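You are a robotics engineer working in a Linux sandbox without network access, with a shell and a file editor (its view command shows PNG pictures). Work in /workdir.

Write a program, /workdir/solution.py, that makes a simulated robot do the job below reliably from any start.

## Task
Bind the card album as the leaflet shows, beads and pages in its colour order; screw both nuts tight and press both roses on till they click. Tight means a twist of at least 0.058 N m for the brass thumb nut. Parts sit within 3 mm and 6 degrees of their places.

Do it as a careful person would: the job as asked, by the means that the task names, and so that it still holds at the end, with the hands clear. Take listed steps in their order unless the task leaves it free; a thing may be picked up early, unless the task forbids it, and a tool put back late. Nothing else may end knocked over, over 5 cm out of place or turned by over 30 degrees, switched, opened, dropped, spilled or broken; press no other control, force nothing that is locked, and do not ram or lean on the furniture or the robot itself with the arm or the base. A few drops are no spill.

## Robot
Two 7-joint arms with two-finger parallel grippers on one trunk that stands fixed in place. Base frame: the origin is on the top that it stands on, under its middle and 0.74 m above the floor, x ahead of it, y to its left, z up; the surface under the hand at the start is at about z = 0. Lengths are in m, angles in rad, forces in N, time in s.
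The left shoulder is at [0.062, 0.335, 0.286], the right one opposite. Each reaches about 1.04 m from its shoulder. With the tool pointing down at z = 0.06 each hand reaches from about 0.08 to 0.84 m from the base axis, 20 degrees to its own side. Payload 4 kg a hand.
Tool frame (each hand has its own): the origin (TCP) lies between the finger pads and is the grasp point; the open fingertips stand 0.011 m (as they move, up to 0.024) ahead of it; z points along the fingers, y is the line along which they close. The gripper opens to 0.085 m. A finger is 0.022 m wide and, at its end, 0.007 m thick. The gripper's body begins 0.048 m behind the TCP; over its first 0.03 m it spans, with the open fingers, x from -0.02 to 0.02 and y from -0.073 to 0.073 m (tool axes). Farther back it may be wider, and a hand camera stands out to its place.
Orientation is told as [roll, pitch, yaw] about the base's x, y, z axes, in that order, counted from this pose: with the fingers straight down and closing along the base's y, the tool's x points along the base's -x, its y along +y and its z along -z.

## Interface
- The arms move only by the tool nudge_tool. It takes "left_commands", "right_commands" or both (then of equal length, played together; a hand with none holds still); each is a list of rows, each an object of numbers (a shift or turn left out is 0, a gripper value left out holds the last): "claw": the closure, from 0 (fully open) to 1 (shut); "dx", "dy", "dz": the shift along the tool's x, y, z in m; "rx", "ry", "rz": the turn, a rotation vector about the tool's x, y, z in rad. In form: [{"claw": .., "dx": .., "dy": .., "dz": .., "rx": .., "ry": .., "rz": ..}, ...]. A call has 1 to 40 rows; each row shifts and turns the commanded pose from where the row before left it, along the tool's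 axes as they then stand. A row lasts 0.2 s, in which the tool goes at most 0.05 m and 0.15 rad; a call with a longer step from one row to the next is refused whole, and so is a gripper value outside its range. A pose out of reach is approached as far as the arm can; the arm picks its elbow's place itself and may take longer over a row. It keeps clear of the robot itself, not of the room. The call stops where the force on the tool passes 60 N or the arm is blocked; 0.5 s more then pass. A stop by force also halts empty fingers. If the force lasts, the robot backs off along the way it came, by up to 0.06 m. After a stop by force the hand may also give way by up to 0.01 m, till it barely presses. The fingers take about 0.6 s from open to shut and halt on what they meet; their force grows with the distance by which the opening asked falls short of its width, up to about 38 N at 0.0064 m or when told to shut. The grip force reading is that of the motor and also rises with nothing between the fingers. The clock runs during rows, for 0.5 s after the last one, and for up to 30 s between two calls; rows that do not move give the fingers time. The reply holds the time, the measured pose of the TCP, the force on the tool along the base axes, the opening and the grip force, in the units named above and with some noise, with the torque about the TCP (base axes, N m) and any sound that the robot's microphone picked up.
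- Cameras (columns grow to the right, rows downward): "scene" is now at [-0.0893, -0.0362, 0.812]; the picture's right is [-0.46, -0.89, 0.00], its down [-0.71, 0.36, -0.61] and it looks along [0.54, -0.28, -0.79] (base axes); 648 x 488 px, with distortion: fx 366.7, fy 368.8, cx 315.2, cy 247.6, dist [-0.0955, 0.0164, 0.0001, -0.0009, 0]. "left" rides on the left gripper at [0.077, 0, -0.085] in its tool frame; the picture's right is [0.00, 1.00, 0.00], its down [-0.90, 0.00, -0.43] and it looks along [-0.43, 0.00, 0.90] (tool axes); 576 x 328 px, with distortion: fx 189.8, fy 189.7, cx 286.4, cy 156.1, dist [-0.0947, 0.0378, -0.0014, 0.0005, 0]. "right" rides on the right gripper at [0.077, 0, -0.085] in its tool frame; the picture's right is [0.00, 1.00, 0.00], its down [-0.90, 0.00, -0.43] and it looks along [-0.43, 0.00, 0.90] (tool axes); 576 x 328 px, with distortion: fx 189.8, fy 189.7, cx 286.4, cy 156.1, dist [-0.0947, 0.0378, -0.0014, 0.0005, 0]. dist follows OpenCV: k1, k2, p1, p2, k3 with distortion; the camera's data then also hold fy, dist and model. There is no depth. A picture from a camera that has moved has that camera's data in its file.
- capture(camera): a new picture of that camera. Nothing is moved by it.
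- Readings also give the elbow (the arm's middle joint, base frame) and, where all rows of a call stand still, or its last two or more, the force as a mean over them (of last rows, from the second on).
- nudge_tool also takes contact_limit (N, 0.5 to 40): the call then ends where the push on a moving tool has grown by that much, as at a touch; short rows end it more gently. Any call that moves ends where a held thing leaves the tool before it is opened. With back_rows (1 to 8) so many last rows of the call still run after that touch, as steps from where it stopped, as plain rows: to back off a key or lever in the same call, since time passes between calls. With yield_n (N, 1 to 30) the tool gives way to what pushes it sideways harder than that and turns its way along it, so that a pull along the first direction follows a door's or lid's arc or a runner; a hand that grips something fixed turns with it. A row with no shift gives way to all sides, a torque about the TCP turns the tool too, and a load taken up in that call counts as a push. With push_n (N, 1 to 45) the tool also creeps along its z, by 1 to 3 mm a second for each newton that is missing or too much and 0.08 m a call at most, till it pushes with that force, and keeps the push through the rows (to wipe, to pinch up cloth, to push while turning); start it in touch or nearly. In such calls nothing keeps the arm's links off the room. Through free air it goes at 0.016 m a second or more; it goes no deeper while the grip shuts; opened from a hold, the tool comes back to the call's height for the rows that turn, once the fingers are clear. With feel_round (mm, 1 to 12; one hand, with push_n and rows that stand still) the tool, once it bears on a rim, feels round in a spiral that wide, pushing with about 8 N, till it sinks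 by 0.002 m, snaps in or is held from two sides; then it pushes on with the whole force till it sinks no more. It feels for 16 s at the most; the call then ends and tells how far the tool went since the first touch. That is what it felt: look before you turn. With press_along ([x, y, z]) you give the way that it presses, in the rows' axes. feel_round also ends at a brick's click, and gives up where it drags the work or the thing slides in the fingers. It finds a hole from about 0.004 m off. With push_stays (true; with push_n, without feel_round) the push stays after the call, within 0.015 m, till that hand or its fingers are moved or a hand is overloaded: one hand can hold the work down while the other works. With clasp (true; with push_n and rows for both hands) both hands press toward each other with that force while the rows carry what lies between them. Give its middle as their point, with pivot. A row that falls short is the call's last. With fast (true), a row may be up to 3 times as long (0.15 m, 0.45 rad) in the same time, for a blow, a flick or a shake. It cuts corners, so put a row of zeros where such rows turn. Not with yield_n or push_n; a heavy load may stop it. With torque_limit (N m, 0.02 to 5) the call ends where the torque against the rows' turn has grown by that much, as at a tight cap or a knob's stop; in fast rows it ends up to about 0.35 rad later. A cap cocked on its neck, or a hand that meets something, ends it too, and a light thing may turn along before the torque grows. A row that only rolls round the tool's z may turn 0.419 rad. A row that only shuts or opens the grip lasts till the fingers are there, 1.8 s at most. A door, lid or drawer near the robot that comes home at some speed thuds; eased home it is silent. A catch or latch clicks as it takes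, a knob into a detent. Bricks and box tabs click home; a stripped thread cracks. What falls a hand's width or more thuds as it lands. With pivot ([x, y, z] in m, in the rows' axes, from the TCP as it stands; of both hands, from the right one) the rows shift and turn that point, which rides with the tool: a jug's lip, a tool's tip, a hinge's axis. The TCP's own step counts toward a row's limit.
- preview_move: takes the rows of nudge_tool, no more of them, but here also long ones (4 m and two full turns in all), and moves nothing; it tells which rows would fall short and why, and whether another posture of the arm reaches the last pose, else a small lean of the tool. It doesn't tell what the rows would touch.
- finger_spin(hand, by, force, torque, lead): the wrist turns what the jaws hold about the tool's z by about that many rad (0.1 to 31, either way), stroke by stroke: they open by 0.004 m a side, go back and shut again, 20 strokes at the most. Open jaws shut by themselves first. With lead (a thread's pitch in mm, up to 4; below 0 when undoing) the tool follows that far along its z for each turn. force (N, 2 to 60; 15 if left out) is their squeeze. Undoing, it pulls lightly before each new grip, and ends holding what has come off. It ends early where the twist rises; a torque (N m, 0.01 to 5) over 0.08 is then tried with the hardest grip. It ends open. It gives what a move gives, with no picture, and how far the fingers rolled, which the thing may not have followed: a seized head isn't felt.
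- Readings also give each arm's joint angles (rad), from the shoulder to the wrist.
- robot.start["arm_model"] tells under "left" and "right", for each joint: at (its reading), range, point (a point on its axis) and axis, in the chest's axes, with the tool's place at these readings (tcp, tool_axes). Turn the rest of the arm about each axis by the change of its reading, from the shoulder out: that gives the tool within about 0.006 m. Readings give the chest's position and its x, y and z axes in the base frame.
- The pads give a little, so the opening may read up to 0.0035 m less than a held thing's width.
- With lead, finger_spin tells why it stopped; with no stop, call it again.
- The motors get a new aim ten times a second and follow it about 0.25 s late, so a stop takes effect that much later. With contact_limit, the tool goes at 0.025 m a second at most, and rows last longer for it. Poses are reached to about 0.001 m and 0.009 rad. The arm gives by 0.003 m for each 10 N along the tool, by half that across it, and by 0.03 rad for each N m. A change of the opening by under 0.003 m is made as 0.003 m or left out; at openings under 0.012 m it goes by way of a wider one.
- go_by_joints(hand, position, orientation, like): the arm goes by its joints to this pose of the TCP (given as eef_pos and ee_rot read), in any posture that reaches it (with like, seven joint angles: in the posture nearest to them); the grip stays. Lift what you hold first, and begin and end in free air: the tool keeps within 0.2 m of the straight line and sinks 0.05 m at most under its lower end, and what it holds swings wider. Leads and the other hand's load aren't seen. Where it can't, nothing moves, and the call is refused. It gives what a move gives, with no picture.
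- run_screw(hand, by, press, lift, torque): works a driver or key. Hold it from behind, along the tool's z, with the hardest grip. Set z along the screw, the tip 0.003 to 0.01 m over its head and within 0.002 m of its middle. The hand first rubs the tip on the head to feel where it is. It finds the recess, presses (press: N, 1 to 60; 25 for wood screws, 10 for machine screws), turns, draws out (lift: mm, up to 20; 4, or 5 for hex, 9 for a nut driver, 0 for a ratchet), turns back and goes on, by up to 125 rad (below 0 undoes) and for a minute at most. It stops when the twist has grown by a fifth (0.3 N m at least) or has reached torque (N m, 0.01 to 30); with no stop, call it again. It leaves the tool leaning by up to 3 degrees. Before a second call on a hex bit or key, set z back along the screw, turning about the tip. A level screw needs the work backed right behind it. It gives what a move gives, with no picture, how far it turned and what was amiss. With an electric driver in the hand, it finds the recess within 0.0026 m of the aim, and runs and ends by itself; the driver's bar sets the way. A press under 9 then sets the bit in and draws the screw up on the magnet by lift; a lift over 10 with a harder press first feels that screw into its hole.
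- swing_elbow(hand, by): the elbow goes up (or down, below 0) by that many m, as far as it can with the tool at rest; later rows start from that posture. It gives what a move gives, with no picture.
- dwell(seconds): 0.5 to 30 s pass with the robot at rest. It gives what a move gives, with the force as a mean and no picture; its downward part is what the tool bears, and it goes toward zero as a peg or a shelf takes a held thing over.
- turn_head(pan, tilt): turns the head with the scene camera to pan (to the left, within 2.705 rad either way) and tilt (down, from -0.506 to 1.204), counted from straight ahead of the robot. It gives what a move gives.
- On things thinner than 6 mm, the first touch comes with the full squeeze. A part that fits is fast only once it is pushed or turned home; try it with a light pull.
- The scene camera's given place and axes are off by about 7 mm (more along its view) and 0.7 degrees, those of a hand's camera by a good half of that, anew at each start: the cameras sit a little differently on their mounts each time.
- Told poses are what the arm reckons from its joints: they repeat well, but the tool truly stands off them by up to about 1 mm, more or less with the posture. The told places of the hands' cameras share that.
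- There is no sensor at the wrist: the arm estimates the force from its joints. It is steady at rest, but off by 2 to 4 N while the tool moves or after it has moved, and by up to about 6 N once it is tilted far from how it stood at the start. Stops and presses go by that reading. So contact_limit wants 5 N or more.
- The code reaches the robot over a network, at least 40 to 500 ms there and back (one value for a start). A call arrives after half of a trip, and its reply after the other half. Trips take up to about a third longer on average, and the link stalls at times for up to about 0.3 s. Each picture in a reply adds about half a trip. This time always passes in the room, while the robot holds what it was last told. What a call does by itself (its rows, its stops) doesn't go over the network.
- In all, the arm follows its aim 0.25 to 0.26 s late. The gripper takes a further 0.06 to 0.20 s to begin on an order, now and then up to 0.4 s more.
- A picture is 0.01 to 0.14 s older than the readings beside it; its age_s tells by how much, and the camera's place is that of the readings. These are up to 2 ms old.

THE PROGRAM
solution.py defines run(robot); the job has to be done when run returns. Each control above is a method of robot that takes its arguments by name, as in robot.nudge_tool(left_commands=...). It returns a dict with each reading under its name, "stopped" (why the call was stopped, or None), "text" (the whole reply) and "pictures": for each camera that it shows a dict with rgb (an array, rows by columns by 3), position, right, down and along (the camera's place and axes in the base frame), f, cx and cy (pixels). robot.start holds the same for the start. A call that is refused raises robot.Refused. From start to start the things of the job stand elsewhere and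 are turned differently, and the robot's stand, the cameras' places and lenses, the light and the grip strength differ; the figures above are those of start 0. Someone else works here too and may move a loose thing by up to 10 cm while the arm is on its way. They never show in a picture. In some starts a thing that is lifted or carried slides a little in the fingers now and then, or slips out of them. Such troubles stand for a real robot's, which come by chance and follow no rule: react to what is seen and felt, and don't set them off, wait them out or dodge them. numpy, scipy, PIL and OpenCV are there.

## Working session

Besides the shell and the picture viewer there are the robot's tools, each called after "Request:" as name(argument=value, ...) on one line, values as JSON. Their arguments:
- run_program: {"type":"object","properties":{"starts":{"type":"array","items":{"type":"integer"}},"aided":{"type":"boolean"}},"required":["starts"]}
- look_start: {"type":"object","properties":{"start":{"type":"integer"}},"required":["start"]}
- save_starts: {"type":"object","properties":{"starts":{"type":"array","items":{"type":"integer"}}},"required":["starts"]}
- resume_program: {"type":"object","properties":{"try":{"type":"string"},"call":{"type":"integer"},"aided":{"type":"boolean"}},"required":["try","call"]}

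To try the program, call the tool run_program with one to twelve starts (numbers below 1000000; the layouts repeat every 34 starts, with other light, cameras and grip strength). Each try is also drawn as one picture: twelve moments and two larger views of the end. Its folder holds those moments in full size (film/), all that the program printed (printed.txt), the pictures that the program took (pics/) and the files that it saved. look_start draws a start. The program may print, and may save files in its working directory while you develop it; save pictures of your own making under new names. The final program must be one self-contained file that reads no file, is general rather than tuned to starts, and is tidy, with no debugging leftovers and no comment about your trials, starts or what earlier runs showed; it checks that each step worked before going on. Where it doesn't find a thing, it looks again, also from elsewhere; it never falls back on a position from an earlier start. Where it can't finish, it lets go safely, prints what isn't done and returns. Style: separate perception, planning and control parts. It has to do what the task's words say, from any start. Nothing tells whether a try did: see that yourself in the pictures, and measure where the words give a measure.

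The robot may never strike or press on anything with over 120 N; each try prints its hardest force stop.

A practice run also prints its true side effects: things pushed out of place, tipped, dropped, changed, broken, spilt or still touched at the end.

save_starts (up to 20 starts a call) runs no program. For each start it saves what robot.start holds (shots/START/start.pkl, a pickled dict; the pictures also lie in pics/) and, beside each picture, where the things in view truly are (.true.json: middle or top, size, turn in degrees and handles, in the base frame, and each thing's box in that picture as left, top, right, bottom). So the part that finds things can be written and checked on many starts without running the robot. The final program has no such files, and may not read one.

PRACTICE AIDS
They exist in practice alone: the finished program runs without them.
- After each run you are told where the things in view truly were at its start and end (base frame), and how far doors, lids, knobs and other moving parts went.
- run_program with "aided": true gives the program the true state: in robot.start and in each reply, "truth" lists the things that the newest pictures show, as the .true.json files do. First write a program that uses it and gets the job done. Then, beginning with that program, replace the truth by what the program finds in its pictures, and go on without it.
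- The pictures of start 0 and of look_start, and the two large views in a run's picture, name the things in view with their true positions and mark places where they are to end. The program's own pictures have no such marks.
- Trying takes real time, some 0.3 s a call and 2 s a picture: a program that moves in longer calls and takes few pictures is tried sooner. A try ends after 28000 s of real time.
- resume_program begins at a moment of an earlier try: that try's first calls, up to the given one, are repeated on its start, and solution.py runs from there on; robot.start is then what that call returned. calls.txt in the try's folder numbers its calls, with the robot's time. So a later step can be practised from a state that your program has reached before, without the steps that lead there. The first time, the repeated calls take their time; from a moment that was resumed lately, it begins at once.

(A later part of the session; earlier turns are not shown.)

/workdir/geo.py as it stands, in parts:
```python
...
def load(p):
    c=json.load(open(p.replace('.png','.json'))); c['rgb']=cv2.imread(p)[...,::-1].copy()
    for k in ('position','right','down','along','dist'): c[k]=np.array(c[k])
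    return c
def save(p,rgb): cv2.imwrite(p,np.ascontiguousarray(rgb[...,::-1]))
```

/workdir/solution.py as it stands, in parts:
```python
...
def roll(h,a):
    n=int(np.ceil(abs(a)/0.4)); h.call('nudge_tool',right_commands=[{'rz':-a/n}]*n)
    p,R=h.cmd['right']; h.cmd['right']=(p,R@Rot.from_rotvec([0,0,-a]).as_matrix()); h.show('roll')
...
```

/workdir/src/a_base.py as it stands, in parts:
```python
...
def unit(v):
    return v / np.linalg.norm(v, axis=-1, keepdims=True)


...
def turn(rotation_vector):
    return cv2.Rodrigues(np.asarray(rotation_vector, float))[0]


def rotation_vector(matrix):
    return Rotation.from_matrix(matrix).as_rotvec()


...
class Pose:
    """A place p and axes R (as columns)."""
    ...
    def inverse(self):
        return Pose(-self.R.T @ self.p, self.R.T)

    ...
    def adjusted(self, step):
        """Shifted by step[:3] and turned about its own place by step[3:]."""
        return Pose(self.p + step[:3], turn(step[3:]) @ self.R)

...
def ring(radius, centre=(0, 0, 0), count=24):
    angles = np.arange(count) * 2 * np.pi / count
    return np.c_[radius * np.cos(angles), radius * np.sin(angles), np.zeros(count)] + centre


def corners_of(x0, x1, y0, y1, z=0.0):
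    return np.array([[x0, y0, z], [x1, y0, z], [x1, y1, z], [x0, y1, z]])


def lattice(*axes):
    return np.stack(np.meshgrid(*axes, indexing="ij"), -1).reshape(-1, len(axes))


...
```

```bash
cd /workdir; cat geo.py ba.py geomeas.py; cat solution.py | tail -60
```

```text
import numpy as np, cv2, pickle, json
def project(cam,P):
    P=np.asarray(P,float); d=P-np.asarray(cam['position'])
    z=d@np.asarray(cam['along']); x=d@np.asarray(cam['right'])/z; y=d@np.asarray(cam['down'])/z
    k1,k2,p1,p2,k3=cam['dist']; r2=x*x+y*y; s=1+k1*r2+k2*r2*r2+k3*r2**3
    xd=x*s+2*p1*x*y+p2*(r2+2*x*x); yd=y*s+p1*(r2+2*y*y)+2*p2*x*y
    return np.stack([cam['cx']+cam['f']*xd,cam['cy']+cam['fy']*yd],-1)
def ortho(cam,o,u,v,w,h,res,rgb=None,interp=cv2.INTER_CUBIC):
    a,b=np.meshgrid((np.arange(w)+.5)*res,(np.arange(h)+.5)*res)
    P=np.asarray(o)+a[...,None]*np.asarray(u)+b[...,None]*np.asarray(v)
    uv=project(cam,P).astype(np.float32)
    return cv2.remap(cam['rgb'] if rgb is None else rgb,uv[...,0],uv[...,1],interp)
def start(s): return pickle.load(open(f'/workdir/shots/{s}/start.pkl','rb'))
def load(p):
    c=json.load(open(p.replace('.png','.json'))); c['rgb']=cv2.imread(p)[...,::-1].copy()
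    for k in ('position','right','down','along','dist'): c[k]=np.array(c[k])
    return c
def save(p,rgb): cv2.imwrite(p,np.ascontiguousarray(rgb[...,::-1]))
from geo import *
from lib1 import rot,Rot
from scipy.optimize import least_squares
from scipy.ndimage import map_coordinates
np.set_printoptions(precision=3,suppress=True,linewidth=170)
def adj(c,he):
    c=dict(c); A=np.array([c['right'],c['down'],c['along']]).T
    c['position']=c['position']+A@he[:3]; A=A@Rot.from_rotvec(he[3:]).as_matrix()
    c['right'],c['down'],c['along']=A.T; return c
def ray(c,uv):
    K=np.array([[c['f'],0,c['cx']],[0,c['fy'],c['cy']],[0,0,1]])
    n=cv2.undistortPointsIter(np.asarray(uv,float).reshape(-1,1,2),K,c['dist'],None,None,(3,30,1e-9)).reshape(-1,2)
    return n[:,:1]*c['right']+n[:,1:]*c['down']+c['along']
def hit(c,uv,z):
    d=ray(c,uv); return c['position']+d*((z-c['position'][2])/d[:,2])[:,None]
def calib(cams,z=0.006):
    he=np.zeros(6); res=0.0006; o=np.array([0.3,-0.0,z]); W,Hh=900,660
    sift=cv2.SIFT_create(contrastThreshold=0.02)
    F=[]
    for c in cams:
        im=ortho(c,o,[1,0,0],[0,-1,0],W,Hh,res); g=cv2.cvtColor(im,cv2.COLOR_RGB2GRAY)
        m=(cv2.erode((im.max(-1)>45).astype('u1'),np.ones((15,15))))
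        kp,d=sift.detectAndCompute(g,m); P=np.array([o+[(k.pt[0]+.25)*res,-(k.pt[1]+.25)*res,0] for k in kp]); F.append((P,d,project(c,P)))
    M=[]
    for i in range(len(cams)):
        for j in range(i):
            D=np.linalg.norm(F[i][0][:,None]-F[j][0][None],axis=2)<0.014
            for m in cv2.BFMatcher().knnMatch(F[i][1],F[j][1],2,mask=D.astype('u1')):
                if m and m[0].distance<150 and (len(m)<2 or m[0].distance<0.6*m[1].distance): M.append((i,j,*F[i][2][m[0].queryIdx],*F[j][2][m[0].trainIdx]))
    M=np.array(M)
    def f(he):
        cs=[adj(c,he) for c in cams]; d1=np.zeros((len(M),3));d2=d1.copy();p1=d1.copy();p2=d1.copy()
        for i,c in enumerate(cs):
            a=M[:,0]==i;b=M[:,1]==i
            if a.any(): d1[a]=ray(c,M[a,2:4]);p1[a]=c['position']
            if b.any(): d2[b]=ray(c,M[b,4:6]);p2[b]=c['position']
        n=np.cross(d1,d2);n/=np.linalg.norm(n,axis=1)[:,None]
        return ((p1-p2)*n).sum(1)*1e3
    r=least_squares(f,he,loss='cauchy',f_scale=1,x_scale=1e-3); r=least_squares(f,r.x,loss='cauchy',f_scale=0.3,x_scale=1e-3)
    print(len(M),r.x*1e3,np.median(np.abs(r.fun)))
    return r.x
if __name__=='__main__':
  for run in ('005_start12','005_start1'):
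    L=pickle.load(open(f'runs/{run}/log.pkl','rb'))
    cams=[l[0] for l in L]
    he=calib([cams[i] for i in (0,2,4,5,6,7,8,9,10,11,12)]); np.save(f'runs/{run}/he.npy',he)
    print([ (t['name'],t['size'],t['foot_top_z']) for l in L[-2:] for t in l[1].get('truth',[]) if 'bead' not in t['name']])
    if run=='005_start12':
        ims=[ortho(adj(cams[i],he),[0.48,-0.07,0.009],[1,0,0],[0,-1,0],400,800,0.0004) for i in (4,5,6,12)]
        save('v/a.png',np.hstack(ims))
import sys; exec(open('src/a_base.py').read())
from geo import *
import ba
def edges(c,P,T,reach):
    uv=project(c,P); t=unit(project(c,P+1e-4*T)-uv); n=np.c_[t[:,1],-t[:,0]]
    s=np.arange(-reach-1,reach+1.01,.25); g=(uv[:,None]+s[None,:,None]*n[:,None]).astype('f4')
    pr=cv2.remap(c['rgb'].astype('f4'),g[...,0],g[...,1],cv2.INTER_CUBIC)
    d=np.linalg.norm(pr[:,4:]-pr[:,:-4],axis=2); s=s[2:-2]; k=np.clip(d.argmax(1),1,len(s)-2); i=np.arange(len(k))
    a,b,cc=d[i,k-1],d[i,k],d[i,k+1]; off=s[k]+.25*np.clip(.5*(a-cc)/(a-2*b+cc-1e-6),-1,1)
    return uv+n*off[:,None],n
def rect(x0,x1,y0,y1,n=20):
    C=corners_of(x0,x1,y0,y1); f=np.linspace(.08,.92,n)[:,None]
    return np.vstack([C[i]+f*(C[(i+1)%4]-C[i]) for i in range(4)]),np.vstack([np.tile(unit(C[(i+1)%4]-C[i]),(n,1)) for i in range(4)])
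def fit(c,pose,P,T):
    for reach in (5,3,2,1):
        tg,n=edges(c,pose(P),T@pose.R.T,reach)
        r=least_squares(lambda x:np.r_[((project(c,pose.adjusted(x)(P))-tg)*n).sum(1),x[3:5]/.003,x[2]/.001],np.zeros(6),loss='cauchy',f_scale=.3,x_scale=1e-3); pose=pose.adjusted(r.x)
    return pose
if __name__=='__main__':
  acc={}
  for s in (2,7,16,31,33,25):
    L=pickle.load(open(f'runs/006_start{s}/log.pkl','rb')); cams=[l[0] for l in L]
    he=ba.calib([cams[i] for i in (0,1,2,4,5,6)]); np.save(f'runs/006_start{s}/he.npy',he)
    for t in L[0][1]['truth']+L[2][1]['truth']:
        if 'album' not in t['name']: continue
        nm=t['name'] if 'cover' in t['name'] else 'page%d%d'%(t['centre'][0]>.5,t['centre'][1]>-.2)
        for i in (0,1,2,3,4,5,6):
            c=ba.adj(cams[i],he); p=Pose.level(*t['centre'][:2],.01 if 'back' in nm else .0085,np.radians(t['yaw']))
            uv=project(c,p(corners_of(-.0625,.0625,-.06,.06)))
            if uv[:,1].max()>190 or uv.min()<3 or uv[:,0].max()>570: continue
            p=fit(c,p,*rect(-.0625,.0625,-.06,.06))
            acc.setdefault(nm,[]).append(ortho(c,p([-.07,.07,0]),p.R[:,0],-p.R[:,1],560,560,.00025))
  print({k:len(v) for k,v in acc.items()})
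  M={k:np.median(v,0).astype('u1') for k,v in acc.items()}; pickle.dump(M,open('boards.pkl','wb'))
  ims=[M[k] for k in sorted(M)]
  save('v/a.png',np.vstack([np.hstack(ims[:3]),np.hstack(ims[3:])]))
    def show(s,name):
        r=s.last; p,R=s.pose(); pc,Rc=s.cmd['right']
        print(name,'t',r.get('t'),r.get('stopped'),r.get('right_eef_pos'),'err',np.round((p-pc)*1e3,1),np.round(Rot.from_matrix(R@Rc.T).as_rotvec()*1e3,0),'F',r.get('right_wrist_force'),r.get('right_wrist_torque'),'w',r.get('right_gripper_width'),r.get('right_gripper_force'),'q',np.round(r.get('right_joint angles'),1),'sw',round(s.k.swivel(s.k.fk(r['right_joint angles'])[2]),2),round(s.dt,1))
    def move(s,p,R,h='right',claw=None,step=0.045,wait=0,**k):
        p0,Ra=s.cmd[h]; p=np.array(p,float)
        rv=Rot.from_matrix(Ra.T@R).as_rotvec(); f=3 if k.get('fast') else 1
        n=int(max(1,np.ceil(np.linalg.norm(p-p0)/step/f),np.ceil(np.linalg.norm(rv)/0.14/f)))
        rows=[];Rc=Ra
        for i in range(n):
            d=Rc.T@(p-p0)/n
            row=dict(dx=d[0],dy=d[1],dz=d[2],rx=rv[0]/n,ry=rv[1]/n,rz=rv[2]/n)
            row={a:float(b) for a,b in row.items()}
            if claw is not None: row['claw']=claw
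            rows.append(row); Rc=Rc@Rot.from_rotvec(rv/n).as_matrix()
        rows+=[{'dx':0.}]*wait
        r=s.call('nudge_tool',**{h+'_commands':rows},**k); s.cmd[h]=(p,R)
        s.show('move%d'%n)
        if r['stopped']: s.cmd[h]=s.pose(h)
        return r
    def go(s,p,R,sw=0.7,q0=(0,1,-0.9,1.3,0.8,1.2,1.0)):
        q,e=s.k.ik(np.array(p),R,q0,sw); q[6]=(q[6]+np.pi)%(2*np.pi)-np.pi
        try: r=s.call('go_by_joints',hand='right',position=list(map(float,p)),orientation=list(map(float,rpy(R))),like=list(map(float,q)))
        except s.r.Refused as ex: print('refused',ex,q); return
        s.cmd['right']=(np.array(p),R); print(np.round(q,2),e); s.show('go'); return r
    def cap(s,c='right'):
        r=s.call('capture',camera=c); p=r['pictures'][c]; s.log.append((dict(p),{k:v for k,v in s.last.items() if k not in('pictures',)})); return p
    def dump(s): pickle.dump(s.log,open('log.pkl','wb'))
def pose(yaw,tilt=0): return rot([0,0,yaw])@Rot.from_rotvec([0,tilt,0]).as_matrix()
def roll(h,a):
    n=int(np.ceil(abs(a)/0.4)); h.call('nudge_tool',right_commands=[{'rz':-a/n}]*n)
    p,R=h.cmd['right']; h.cmd['right']=(p,R@Rot.from_rotvec([0,0,-a]).as_matrix()); h.show('roll')
def run(robot):
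    h=H(robot); Q=[]
    mv=h.move
    def move(*a,**k):
        a0=(h.cmd['right'],h.last['right_joint angles']); r=mv(*a,**k); Q.append((a0,h.cmd['right'],h.last['right_joint angles'])); return r
    p,R=h.pose('left')
    h.move([0.40,0.15,0.53],R,'left'); print(h.rep['left_elbow'],h.rep['left_joint angles'])
    h.go([0.30,-0.18,0.19],pose(0)); h.cap()
    move([0.48,-0.2,0.17],pose(0)); h.cap()
    move([0.66,-0.2,0.17],pose(0)); h.cap()
    move([0.83,-0.2,0.2],pose(0,-0.45)); h.cap()
    move([0.56,-0.22,0.14],pose(0)); h.cap()
    roll(h,-np.pi); h.cap()
    roll(h,np.pi/2); h.cap()
    move([0.55,-0.12,0.19],pose(-np.pi/2,1.2)); h.cap()
    h.cap('scene')
    move([0.55,-0.2,0.14],pose(-np.pi/2))
    tr={}
    for l in h.log:
        for t in l[1].get('truth',[]): tr[(t['name'],tuple(t['centre']))]=t
    print(robot.preview_move(right_commands=[{'dx':0.1,'rz':2.0},{'rz':1.0}]))
    h.dump(); pickle.dump(Q,open('q.pkl','wb'))
    odd=[t for t in tr.values() if ('bead' in t['name'] and t['tilt']>5) or ('bead' not in t['name'] and 'album' not in t['name'])]
    odd=[t for t in odd if 0.3<np.hypot(t['centre'][0]-.06,t['centre'][1]+.335)<0.69]
    roll(h,np.pi/2-0.3)
    for t in sorted(odd,key=lambda t:t['centre'][0])[:5]:
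        R=pose(-0.3); c=np.array(t['centre']); c[1]=min(c[1],-0.04); p=c-R[:,0]*0.05; p[2]=0.125
        move(p,R); p[2]=0.115; h.cap()
    h.dump(); pickle.dump(Q,open('q.pkl','wb'))
```

View /workdir/start0/pics/000_scene.png

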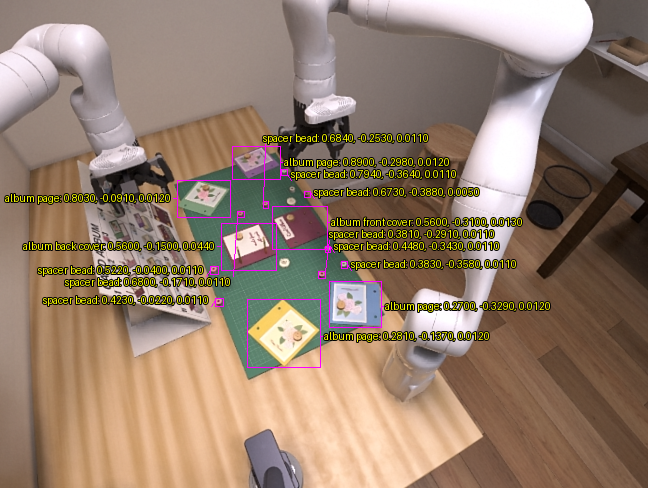

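```bash
cd /workdir; cat > t1.py <<'E'
from geo import *
L=pickle.load(open('runs/006_start2/log.pkl','rb'))
ims=[l[0]['rgb'] for l in L[:8]]
save('v/a.png',np.vstack([np.hstack(ims[i:i+2]) for i in (0,2,4,6)]))
print(L[0][0].keys(), L[0][1].keys())
for t in L[1][1]['truth']: print(t)
E
python t1.py
```

```text
dict_keys(['position', 'right', 'down', 'along', 'f', 'cx', 'cy', 'fy', 'dist', 'model', 'age_s', 'rgb']) dict_keys(['stopped', 'text', 't', 'left_eef_pos', 'left_ee_rot', 'left_wrist_force', 'left_wrist_torque', 'left_gripper_width', 'left_gripper_force', 'left_joint angles', 'left_elbow', 'right_eef_pos', 'right_ee_rot', 'right_wrist_force', 'right_wrist_torque', 'right_gripper_width', 'right_gripper_force', 'right_joint angles', 'right_elbow', 'chest position', 'chest axes', 'head pan, tilt', 'truth'])
{'name': 'album back cover', 'centre': [0.524, -0.153, 0.044], 'size': [0.125, 0.12, 0.077], 'yaw': 109.0, 'tilt': 0, 'foot_top_z': [0.006, 0.083]}
{'name': 'spacer bead', 'centre': [0.349, -0.021, 0.009], 'size': [0.017, 0.017, 0.01], 'yaw': 61.0, 'tilt': 37, 'foot_top_z': [-0.002, 0.02]}
{'name': 'spacer bead', 'centre': [0.746, -0.231, 0.011], 'size': [0.017, 0.017, 0.01], 'yaw': 148.0, 'tilt': 0, 'foot_top_z': [0.006, 0.016]}
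{'name': 'album page', 'centre': [0.886, -0.107, 0.012], 'size': [0.125, 0.12, 0.012], 'yaw': -86.0, 'tilt': 0, 'foot_top_z': [0.006, 0.019]}
{'name': 'spacer bead', 'centre': [0.707, -0.369, 0.011], 'size': [0.017, 0.017, 0.01], 'yaw': -169.0, 'tilt': 0, 'foot_top_z': [0.006, 0.016]}
{'name': 'spacer bead', 'centre': [0.364, -0.316, 0.011], 'size': [0.017, 0.017, 0.01], 'yaw': 54.0, 'tilt': 0, 'foot_top_z': [0.006, 0.016]}
{'name': 'album page', 'centre': [0.272, -0.282, 0.012], 'size': [0.125, 0.12, 0.012], 'yaw': -96.0, 'tilt': 0, 'foot_top_z': [0.006, 0.019]}
{'name': 'spacer bead', 'centre': [0.446, -0.012, 0.008], 'size': [0.017, 0.017, 0.01], 'yaw': -5.0, 'tilt': 90, 'foot_top_z': [-0.003, 0.019]}
{'name': 'spacer bead', 'centre': [0.673, -0.252, 0.011], 'size': [0.017, 0.017, 0.01], 'yaw': -75.0, 'tilt': 0, 'foot_top_z': [0.006, 0.016]}
{'name': 'album page', 'centre': [0.295, -0.121, 0.012], 'size': [0.125, 0.12, 0.012], 'yaw': 2.0, 'tilt': 0, 'foot_top_z': [0.006, 0.019]}
{'name': 'spacer bead', 'centre': [0.606, -0.322, 0.011], 'size': [0.017, 0.017, 0.01], 'yaw': -165.0, 'tilt': 0, 'foot_top_z': [0.006, 0.016]}
{'name': 'spacer bead', 'centre': [0.743, -0.371, 0.011], 'size': [0.017, 0.017, 0.01], 'yaw': -89.0, 'tilt': 0, 'foot_top_z': [0.006, 0.016]}
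{'name': 'album page', 'centre': [0.881, -0.279, 0.012], 'size': [0.125, 0.12, 0.012], 'yaw': -144.0, 'tilt': 0, 'foot_top_z': [0.006, 0.019]}
{'name': 'spacer bead', 'centre': [0.363, -0.216, 0.011], 'size': [0.017, 0.017, 0.01], 'yaw': -110.0, 'tilt': 0, 'foot_top_z': [0.006, 0.016]}
{'name': 'spacer bead', 'centre': [0.352, -0.384, 0.011], 'size': [0.017, 0.017, 0.01], 'yaw': -108.0, 'tilt': 0, 'foot_top_z': [0.006, 0.016]}
{'name': 'album front cover', 'centre': [0.511, -0.327, 0.013], 'size': [0.125, 0.12, 0.014], 'yaw': -168.0, 'tilt': 0, 'foot_top_z': [0.006, 0.02]}
```

View /workdir/v/a.png

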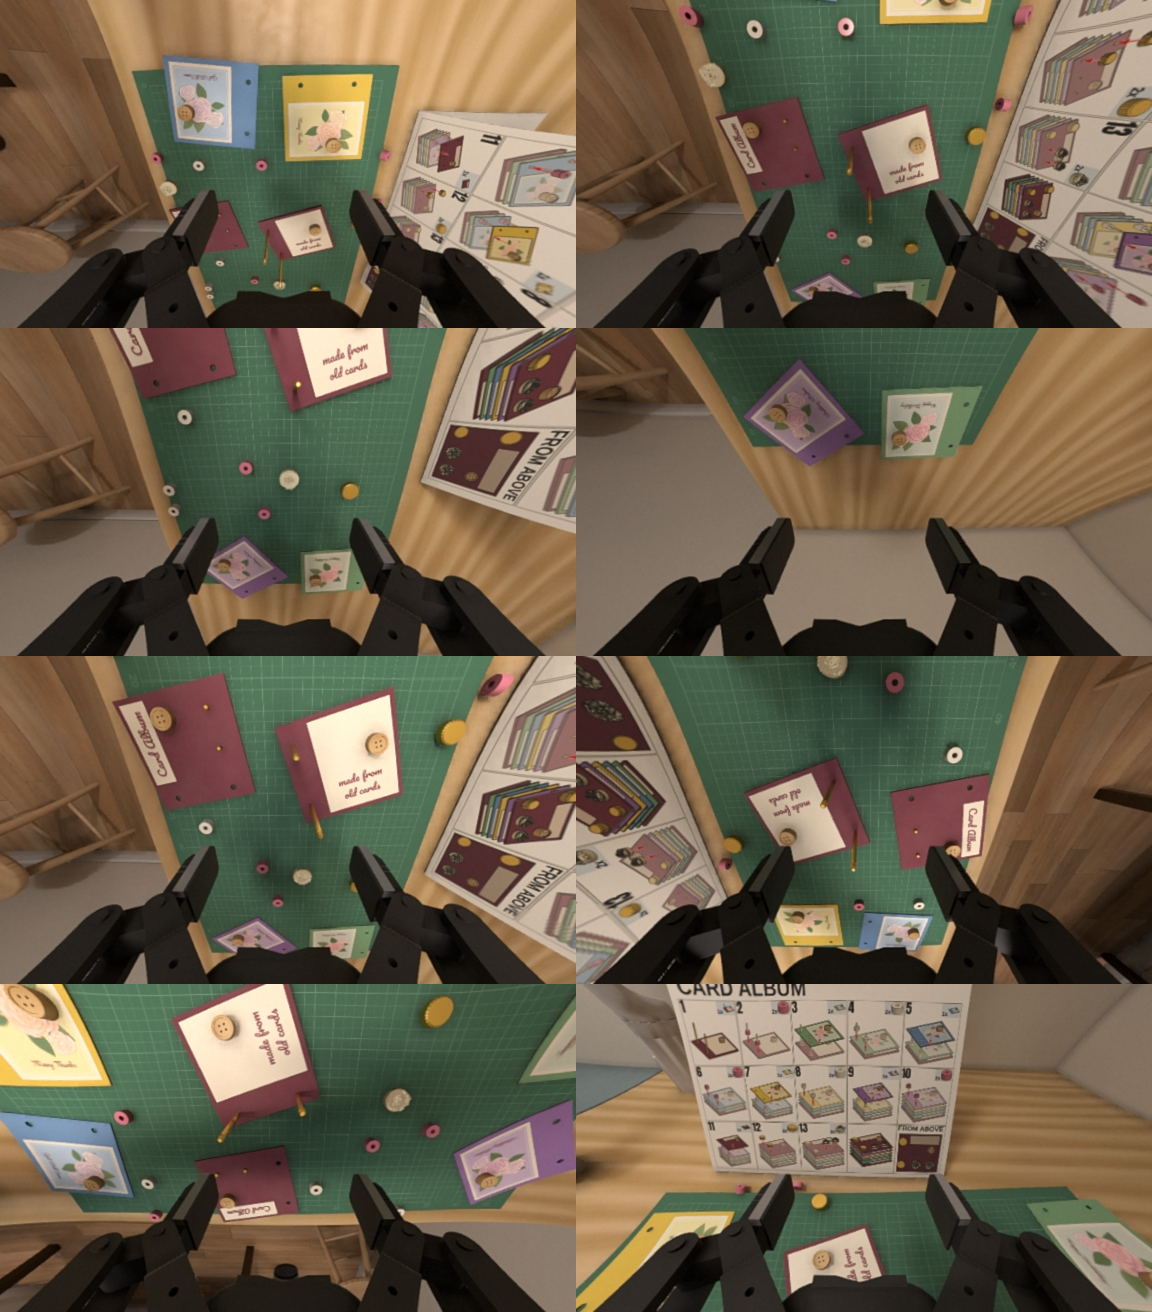

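```bash
cd /workdir; cat > t1.py <<'E'
from geo import *
L=pickle.load(open('runs/004_start0/log.pkl','rb'))
ims=[cv2.resize(L[i][0]['rgb'][:230,100:480],None,fx=2,fy=2,interpolation=cv2.INTER_CUBIC) for i in (6,9,10,11)]
save('v/a.png',np.vstack([np.hstack(ims[i:i+2]) for i in (0,2)]))
E
python t1.py
```

```text
(no output)
```

View /workdir/v/a.png

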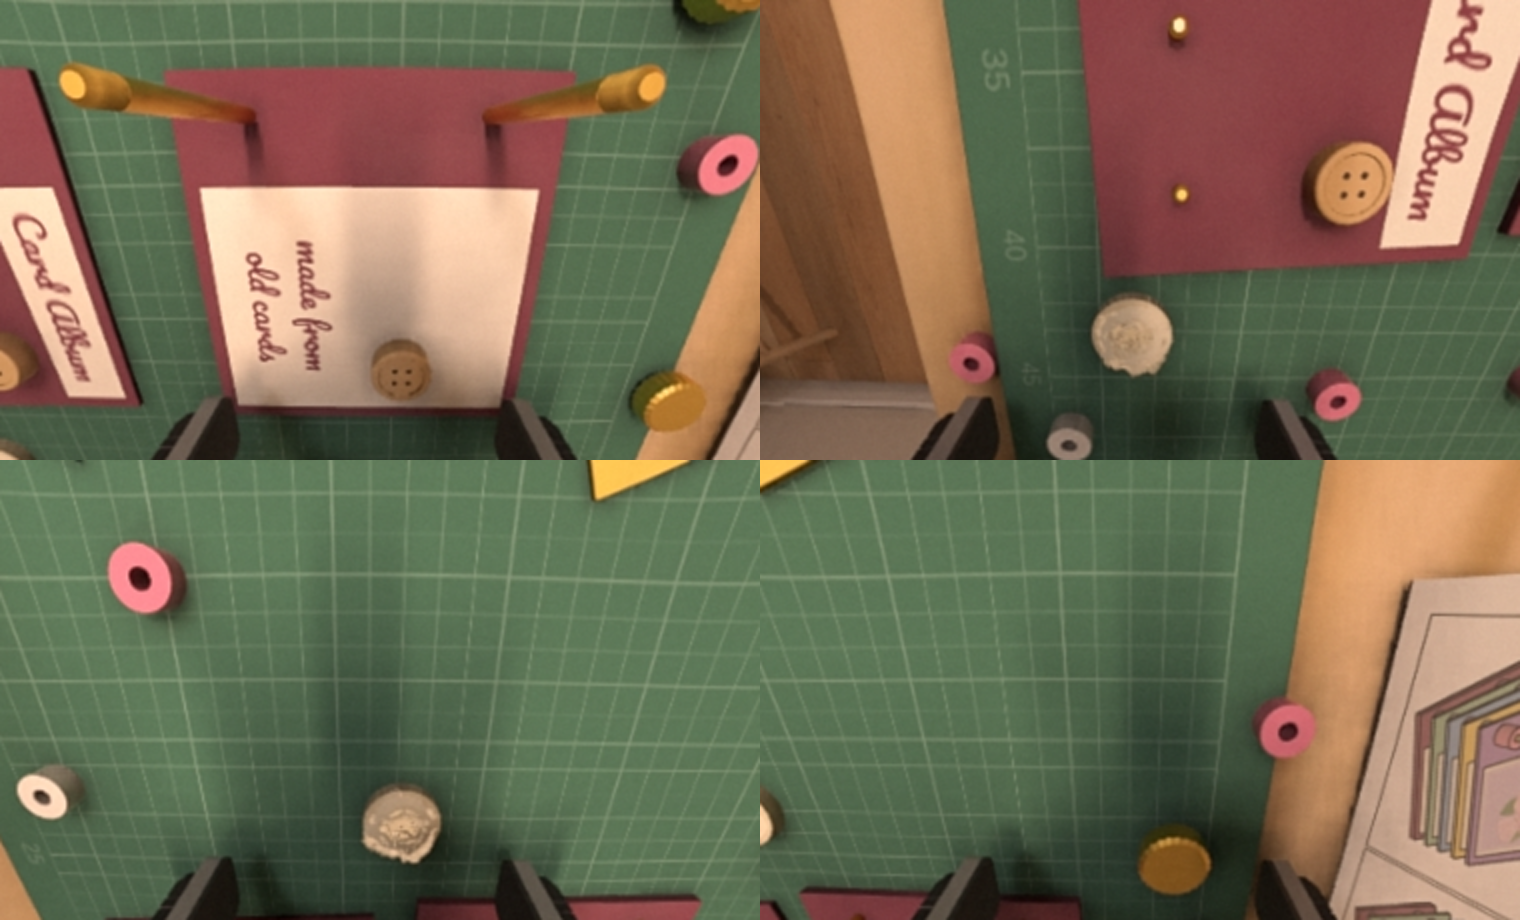

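```bash
cd /workdir; cat > src/b_shapes.py <<'E'


# ======================================================================================
# The things of the job and the gripper (metres; a thing's origin is its underside's middle)
# ======================================================================================

MAT_TOP = 0.006
BOARD_HALF = np.array([0.0625, 0.06])  # the spine lies at -x
POSTS = np.array([[-0.0505, -0.036, 0.0], [-0.0505, 0.036, 0.0]])
POST_TOP, POST_RADIUS, POST_TIP_RADIUS, THREAD_LENGTH = 0.077, 0.0025, 0.0016, 0.012
HOLE_RADIUS = 0.0035
BUTTON = np.array([0.037, 0.011, 0.0])
BUTTON_RADIUS, BUTTON_HEIGHT = 0.011, 0.010
STUDS = np.array([[-0.005, -0.036, 0.0], [0.037, -0.036, 0.0]])
STUD_RADIUS, STUD_HEIGHT = 0.002, 0.005


def circle_outline(radius, centre=(0, 0, 0), count=24):
    """Points of a level circle, and their outward normals."""
    return ring(radius, centre, count), ring(1.0, count=count)


def box_outline(x0, x1, y0, y1, spacing=0.006):
    """Points of a level rectangle, and their outward normals."""
    corners = corners_of(x0, x1, y0, y1)
    points, normals = [], []
    for start, end in zip(corners, np.roll(corners, -1, 0)):
        count = int(np.linalg.norm(end - start) / spacing)
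        points.append(np.linspace(start, end, count + 2)[1:-1])
        normals.append(np.tile(np.cross(unit(end - start), Z), (count, 1)))
    return np.vstack(points), np.vstack(normals)


def wall_edges(outline, low, high, eye):
    """The silhouette of an upright wall seen from above, as points and tangents."""
    points, normals = outline
    facing = ((eye - points) * normals).sum(1) > 0
    return points + np.where(facing, low, high)[:, None] * Z, np.cross(Z, normals)


def flank_edges(radius, centre, heights, eye):
    """The two straight silhouette lines of an upright cylinder."""
    toward = (eye - centre)[:2]
    distance = np.linalg.norm(toward)
    if distance < 1.5 * radius:
        return np.zeros((0, 3)), np.zeros((0, 3))
    angles = np.arctan2(toward[1], toward[0]) + np.array([-1, 1]) * np.arccos(radius / distance)
    angle, height = lattice(angles, heights).T
    points = np.c_[radius * np.cos(angle), radius * np.sin(angle), height] + centre
    return points, np.tile(Z, (len(points), 1))


def joined(edges):
    return tuple(np.vstack(part) for part in zip(*edges))


@dataclass(frozen=True)
class Board:
    """A page or cover, with a light inlay and a button to hold it by."""

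    height: float
    inlay: tuple
    punched: bool = True

    def edges(self, eye):
        top = self.height
        (x, y), holes = BOARD_HALF, POSTS if self.punched else []
        edges = [wall_edges(box_outline(-x, x, -y, y), 0, top, eye),
                 wall_edges(box_outline(*self.inlay), top, top, eye),
                 wall_edges(circle_outline(BUTTON_RADIUS, BUTTON), top, top + BUTTON_HEIGHT, eye)]
        for centre in holes:
            points, normals = circle_outline(HOLE_RADIUS, centre, 12)
            edges.append(wall_edges((points, -normals), 0, top, eye))
        return joined(edges)


@dataclass(frozen=True)
class Round:
    """A bead, nut or rose; its flank ends at the shoulder."""

    radius: float
    shoulder: float
    height: float
    bore: float = 0.0

    def edges(self, eye):
        rim, normals = circle_outline(self.radius, count=32)
        facing = ((eye - rim) * normals).sum(1) > 0
        edges = [flank_edges(self.radius, np.zeros(3), np.linspace(0.2, 0.8, 4) * self.shoulder, eye)]
        for level, face_seen in ((self.shoulder, eye[2] > self.shoulder), (0.0, eye[2] < 0)):
            seen = facing | face_seen
            edges.append((rim[seen] + level * Z, np.cross(Z, normals[seen])))
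            if face_seen and self.bore:
                edges.append(wall_edges(circle_outline(self.bore, count=16), level, level, eye))
        return joined(edges)


PAGE = Board(0.0025, (-0.026, 0.055, -0.053, 0.053))
BACK_COVER = Board(0.004, (-0.029, 0.058, -0.055, 0.055), punched=False)
FRONT_COVER = Board(0.004, (-0.029, 0.057, 0.028, 0.055))
BEAD = Round(0.0085, 0.010, 0.010, 0.00325)
NUT = Round(0.0125, 0.012, 0.013)
ROSE = Round(0.013, 0.009, 0.016)


def fingertip(opening):
    """How far the fingertips stand ahead of the TCP."""
    return np.sqrt(0.057**2 - (opening / 2 - 0.006) ** 2) - 0.033


def gripper_boxes(opening):
    """The hand as boxes in the tool frame, each a low and a high corner."""
    tip, side = fingertip(opening), opening / 2
    finger = [[[-0.011, side, tip - 0.02], [0.011, side + 0.008, tip]],
              [[-0.011, side, tip - 0.038], [0.011, side + 0.015, tip - 0.02]],
              [[-0.0195, side - 0.002, tip - 0.06], [0.0195, side + 0.028, tip - 0.038]],
              [[-0.0195, 0.007, -0.1], [0.0195, side / 2 + 0.055, tip - 0.055]]]
    mirrored = np.sort(np.array(finger) * [1, -1, 1], axis=1)
    palm = [[[-0.03, -0.035, -0.08], [0.03, 0.035, -0.048]]]
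    return np.concatenate([finger, mirrored, palm])
E
cat > src/c_view.py <<'E'


# ======================================================================================
# Perception: pictures and edge fits
# ======================================================================================

EDGE_CONTRAST = 10.0  # grey levels a pixel from which an edge counts in full


class View:
    """A picture of the hand camera, with the hand as it stood."""

    def __init__(self, picture, tool, opening):
        self.rgb = picture["rgb"].astype(np.float32)
        self.focal = np.array([picture["f"], picture.get("fy", picture["f"])])
        self.middle = np.array([picture["cx"], picture["cy"]])
        self.distortion = np.array(picture.get("dist", np.zeros(5)), float)
        axes = np.column_stack([picture[name] for name in ("right", "down", "along")])
        self.told = self.camera = Pose(np.array(picture["position"]), axes)
        self.tool, self.opening = tool, opening
        smooth = cv2.GaussianBlur(self.rgb, (0, 0), 0.6)
        du, dv = (cv2.Sobel(smooth, cv2.CV_32F, *order, scale=0.125) for order in ((1, 0), (0, 1)))
        self.structure = np.dstack([(du * du).sum(2), (du * dv).sum(2), (dv * dv).sum(2)])
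        self.clear = self.clear_of_hand()

    def remount(self, mount):
        """Corrects the told place of the camera by a shift and turn in its own axes."""
        self.camera = self.told @ Pose(mount[:3], turn(mount[3:]))

    def clear_of_hand(self):
        mask = np.ones(self.rgb.shape[:2], np.uint8)
        for low, high in gripper_boxes(self.opening):
            points = lattice(*np.linspace(low - 0.002, high + 0.002, 4).T)
            pixels = np.clip(self.project(self.tool(points)), -3000, 3000)
            cv2.fillConvexPoly(mask, cv2.convexHull(pixels.astype(np.int32)), 0)
        return mask

    def project(self, points):
        local = (points - self.camera.p) @ self.camera.R
        x, y = np.moveaxis(local[..., :2] / np.maximum(local[..., 2:], 1e-3), -1, 0)
        k1, k2, p1, p2, k3 = self.distortion
        r2 = np.minimum(x * x + y * y, 4.0)
        scale = 1 + r2 * (k1 + r2 * (k2 + r2 * k3)) + 2 * np.clip(p1 * y + p2 * x, -0.05, 0.05)
        return np.stack([x * scale + p2 * r2, y * scale + p1 * r2], -1) * self.focal + self.middle

    def sample(self, image, pixels):
        flat = pixels.reshape(-1, pixels.shape[-2], 2).astype(np.float32)
        values = cv2.remap(image, flat, None, cv2.INTER_LINEAR)
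        return values.reshape(pixels.shape[:-1] + image.shape[2:])

    def sees(self, points):
        return self.sample(self.clear, self.project(points)) > 0

    def colours(self, points):
        return self.sample(self.rgb, self.project(points))

    def outline(self, shape, pose):
        """The edges of a shape that are in view: its own points, their pixels and normals."""
        points, tangents = shape.edges(pose.inverse()(self.camera.p))
        pixels = self.project(pose(points))
        along = unit(self.project(pose(points + 1e-4 * tangents)) - pixels + 1e-9)
        seen = self.sample(self.clear, pixels) > 0
        return points[seen], pixels[seen], along[seen] @ [[0, -1], [1, 0]], seen.mean()

    def edge_support(self, pixels, normals):
        """From 0 to 1, how plainly the picture has an edge across each normal."""
        uu, uv, vv = np.moveaxis(self.sample(self.structure, pixels), -1, 0)
        a, b = np.moveaxis(normals, -1, 0)
        across = np.maximum(uu * a * a + 2 * uv * a * b + vv * b * b, 0)
        strength = np.sqrt(across)
        return strength / np.hypot(strength, EDGE_CONTRAST) * (across / (uu + vv + 1e-3)) ** 2

    def nearest_edges(self, pixels, normals, reach):
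        """The offset of the best edge along each normal, and a weight for it."""
        steps = np.arange(-reach - 1, reach + 1.01, 0.5)
        profile = self.sample(self.rgb, pixels[:, None] + steps[:, None] * normals[:, None])
        slope = np.linalg.norm(profile[:, 2:] - profile[:, :-2], axis=2)
        before, here, after = slope[:, :-2], slope[:, 1:-1], slope[:, 2:]
        steps = steps[2:-2]
        peaks = here * (here >= before) * (here > after)
        best = (np.sqrt(peaks) * np.exp(-0.5 * (steps / reach) ** 2)).argmax(1)
        before, here, after, peak = (a[np.arange(len(best)), best] for a in (before, here, after, peaks))
        refinement = 0.25 * (before - after) / np.minimum(before - 2 * here + after, -1e-3)
        return steps[best] + np.clip(refinement, -0.25, 0.25), peak / np.hypot(peak, 2 * EDGE_CONTRAST)


class EdgeMatch:
    """The edges of a shape at a pose, each paired with the nearest one in a picture."""

    def __init__(self, view, shape, pose, reach):
        self.view, self.tolerance = view, 0.25 * reach
        self.points, pixels, self.normals, _ = view.outline(shape, pose)
        offsets, self.weights = view.nearest_edges(pixels, self.normals, reach) if len(pixels) else ([], [])
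        self.targets = pixels + np.reshape(offsets, (-1, 1)) * self.normals

    def misfit(self, pose):
        """Residuals in units of their spread, levelling off for stray edges."""
        error = ((self.view.project(pose(self.points)) - self.targets) * self.normals).sum(1) / self.tolerance
        return self.weights * np.sign(error) * np.sqrt(np.log1p(error**2))


def solve(residuals, spread):
    """Least squares about zero, where each unknown is expected within its spread."""
    result = least_squares(lambda x: np.r_[residuals(x * spread), x], np.zeros(len(spread)),
                           method="lm", max_nfev=12 * (len(spread) + 1), ftol=1e-4)
    return result.x * spread


def slack(shift, rise, tilt, spin):
    return np.array([shift, shift, rise, tilt, tilt, spin])


def fit_pose(views, shape, guess, spread, reaches=(4, 2, 1.5)):
    """The pose near the guess at which the shape's edges lie on those of the pictures."""
    pose = guess
    for reach in reaches:
        matches = [EdgeMatch(view, shape, pose, reach) for view in views]
        so_far = np.r_[pose.p - guess.p, rotation_vector(pose.R @ guess.R.T)]
        ...
    return pose


def support(views, shape, pose):
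    """From 0 to 1, how well the pictures bear out the shape at this pose."""
    outlines = [(view, *view.outline(shape, pose)[1:3]) for view in views]
    values = [view.edge_support(pixels, normals) for view, pixels, normals in outlines if len(pixels)]
    return np.concatenate(values).mean() if values else 0.0
E
python - <<'E'
s=open('/workdir/src/c_view.py').read()
a=s.index('def solve('); b=s.index('def support(')
s=s[:a]+'''def solve(residuals, spread, start):
    """Gauss-Newton steps from start, for unknowns expected within their spread of zero."""
    x, nudges = start.copy(), 1e-3 * np.diag(spread)
    for _ in range(4):
        error, weight = residuals(x)
        slopes = np.array([residuals(x + nudge)[0] - error for nudge in nudges]) * 1e3
        step = np.linalg.solve((slopes * weight) @ slopes.T + np.eye(len(x)),
                               (slopes * weight) @ error + x / spread)
        x -= step * spread
    return x


def slack(shift, rise, tilt, spin):
    return np.array([shift, shift, rise, tilt, tilt, spin]) + 1e-6


def fit_pose(views, shape, guess, spread, reaches=(4, 2, 1.5)):
    """The pose near the guess at which the shape's edges lie on those of the pictures."""
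    step = np.zeros(6)
    for reach in reaches:
        matches = [EdgeMatch(view, shape, guess.adjusted(step), reach) for view in views]
        step = solve(lambda x: np.hstack([match.misfit(guess.adjusted(x)) for match in matches]), spread, step)
    return guess.adjusted(step)


'''+s[b:]
s=s.replace('''        """Residuals in units of their spread, levelling off for stray edges."""''','''        """The distances between the pairs, and weights that fade for stray edges."""''')
s=s.replace('return self.weights * np.sign(error) * np.sqrt(np.log1p(error**2))','return np.array([error, self.weights / (1 + error**2) ** 2])')
s=s.replace('self.tolerance = view, 0.25 * reach','self.tolerance = view, 0.4 * reach')
open('/workdir/src/c_view.py','w').write(s)
E
cat > dev.py <<'E'
import glob,pickle,time,json,sys,os
for _f in sorted(glob.glob('/workdir/src/[a-z]_*.py')): exec(compile(open(_f).read(),_f,'exec'))
np.set_printoptions(precision=4,suppress=True,linewidth=190)
def oldview(l):
    p,r=l; return View(p,Pose(np.array(r['right_eef_pos']),Rotation.from_euler('xyz',r['right_ee_rot']).as_matrix()@TOOL_DOWN),r['right_gripper_width'])
def oldlog(run):
    L=pickle.load(open(f'/workdir/runs/{run}/log.pkl','rb')); return L
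def save(p,rgb): cv2.imwrite(p,np.ascontiguousarray(np.clip(rgb,0,255).astype('u1')[...,::-1]))
def tile(ims,n):
    h=max(i.shape[0] for i in ims); w=max(i.shape[1] for i in ims)
    ims=[np.pad(i,((0,h-i.shape[0]),(0,w-i.shape[1]),(0,0))) for i in ims]
    ims+= [np.zeros_like(ims[0])]*(-len(ims)%n)
    return np.vstack([np.hstack(ims[i:i+n]) for i in range(0,len(ims),n)])
def overlay(v,items,k=2,crop=None):
    im=cv2.resize(np.clip(v.rgb,0,255).astype('u1'),None,fx=k,fy=k,interpolation=cv2.INTER_CUBIC)
    for sh,po in items:
        for u in v.outline(sh,po)[1]: cv2.circle(im,tuple(np.round((u+.5)*k-.5).astype(int).tolist()),max(0,k//4),(0,255,255),-1)
    if crop is not None:
        u,r=crop; u=((u+.5)*k).astype(int)+r*k; im=np.pad(im,((r*k,r*k),(r*k,r*k),(0,0))); u=np.clip(u,r*k,np.array(im.shape[1::-1])-r*k); im=im[u[1]-r*k:u[1]+r*k,u[0]-r*k:u[0]+r*k]
    return im
E
cat > t1.py <<'E'
from dev import *
L=oldlog('005_start12')
ims=[]
for i in (4,13,14,15):
    v=oldview(L[i]); im=v.rgb.copy()*1.5; im[(cv2.dilate(v.clear,np.ones((3,3)))-v.clear)>0]=[255,0,0]; ims.append(im); print(v.opening)
save('v/a.png',tile(ims,2))
E
python t1.py
```

```text
0.0851
0.0851
0.0255
0.0
```

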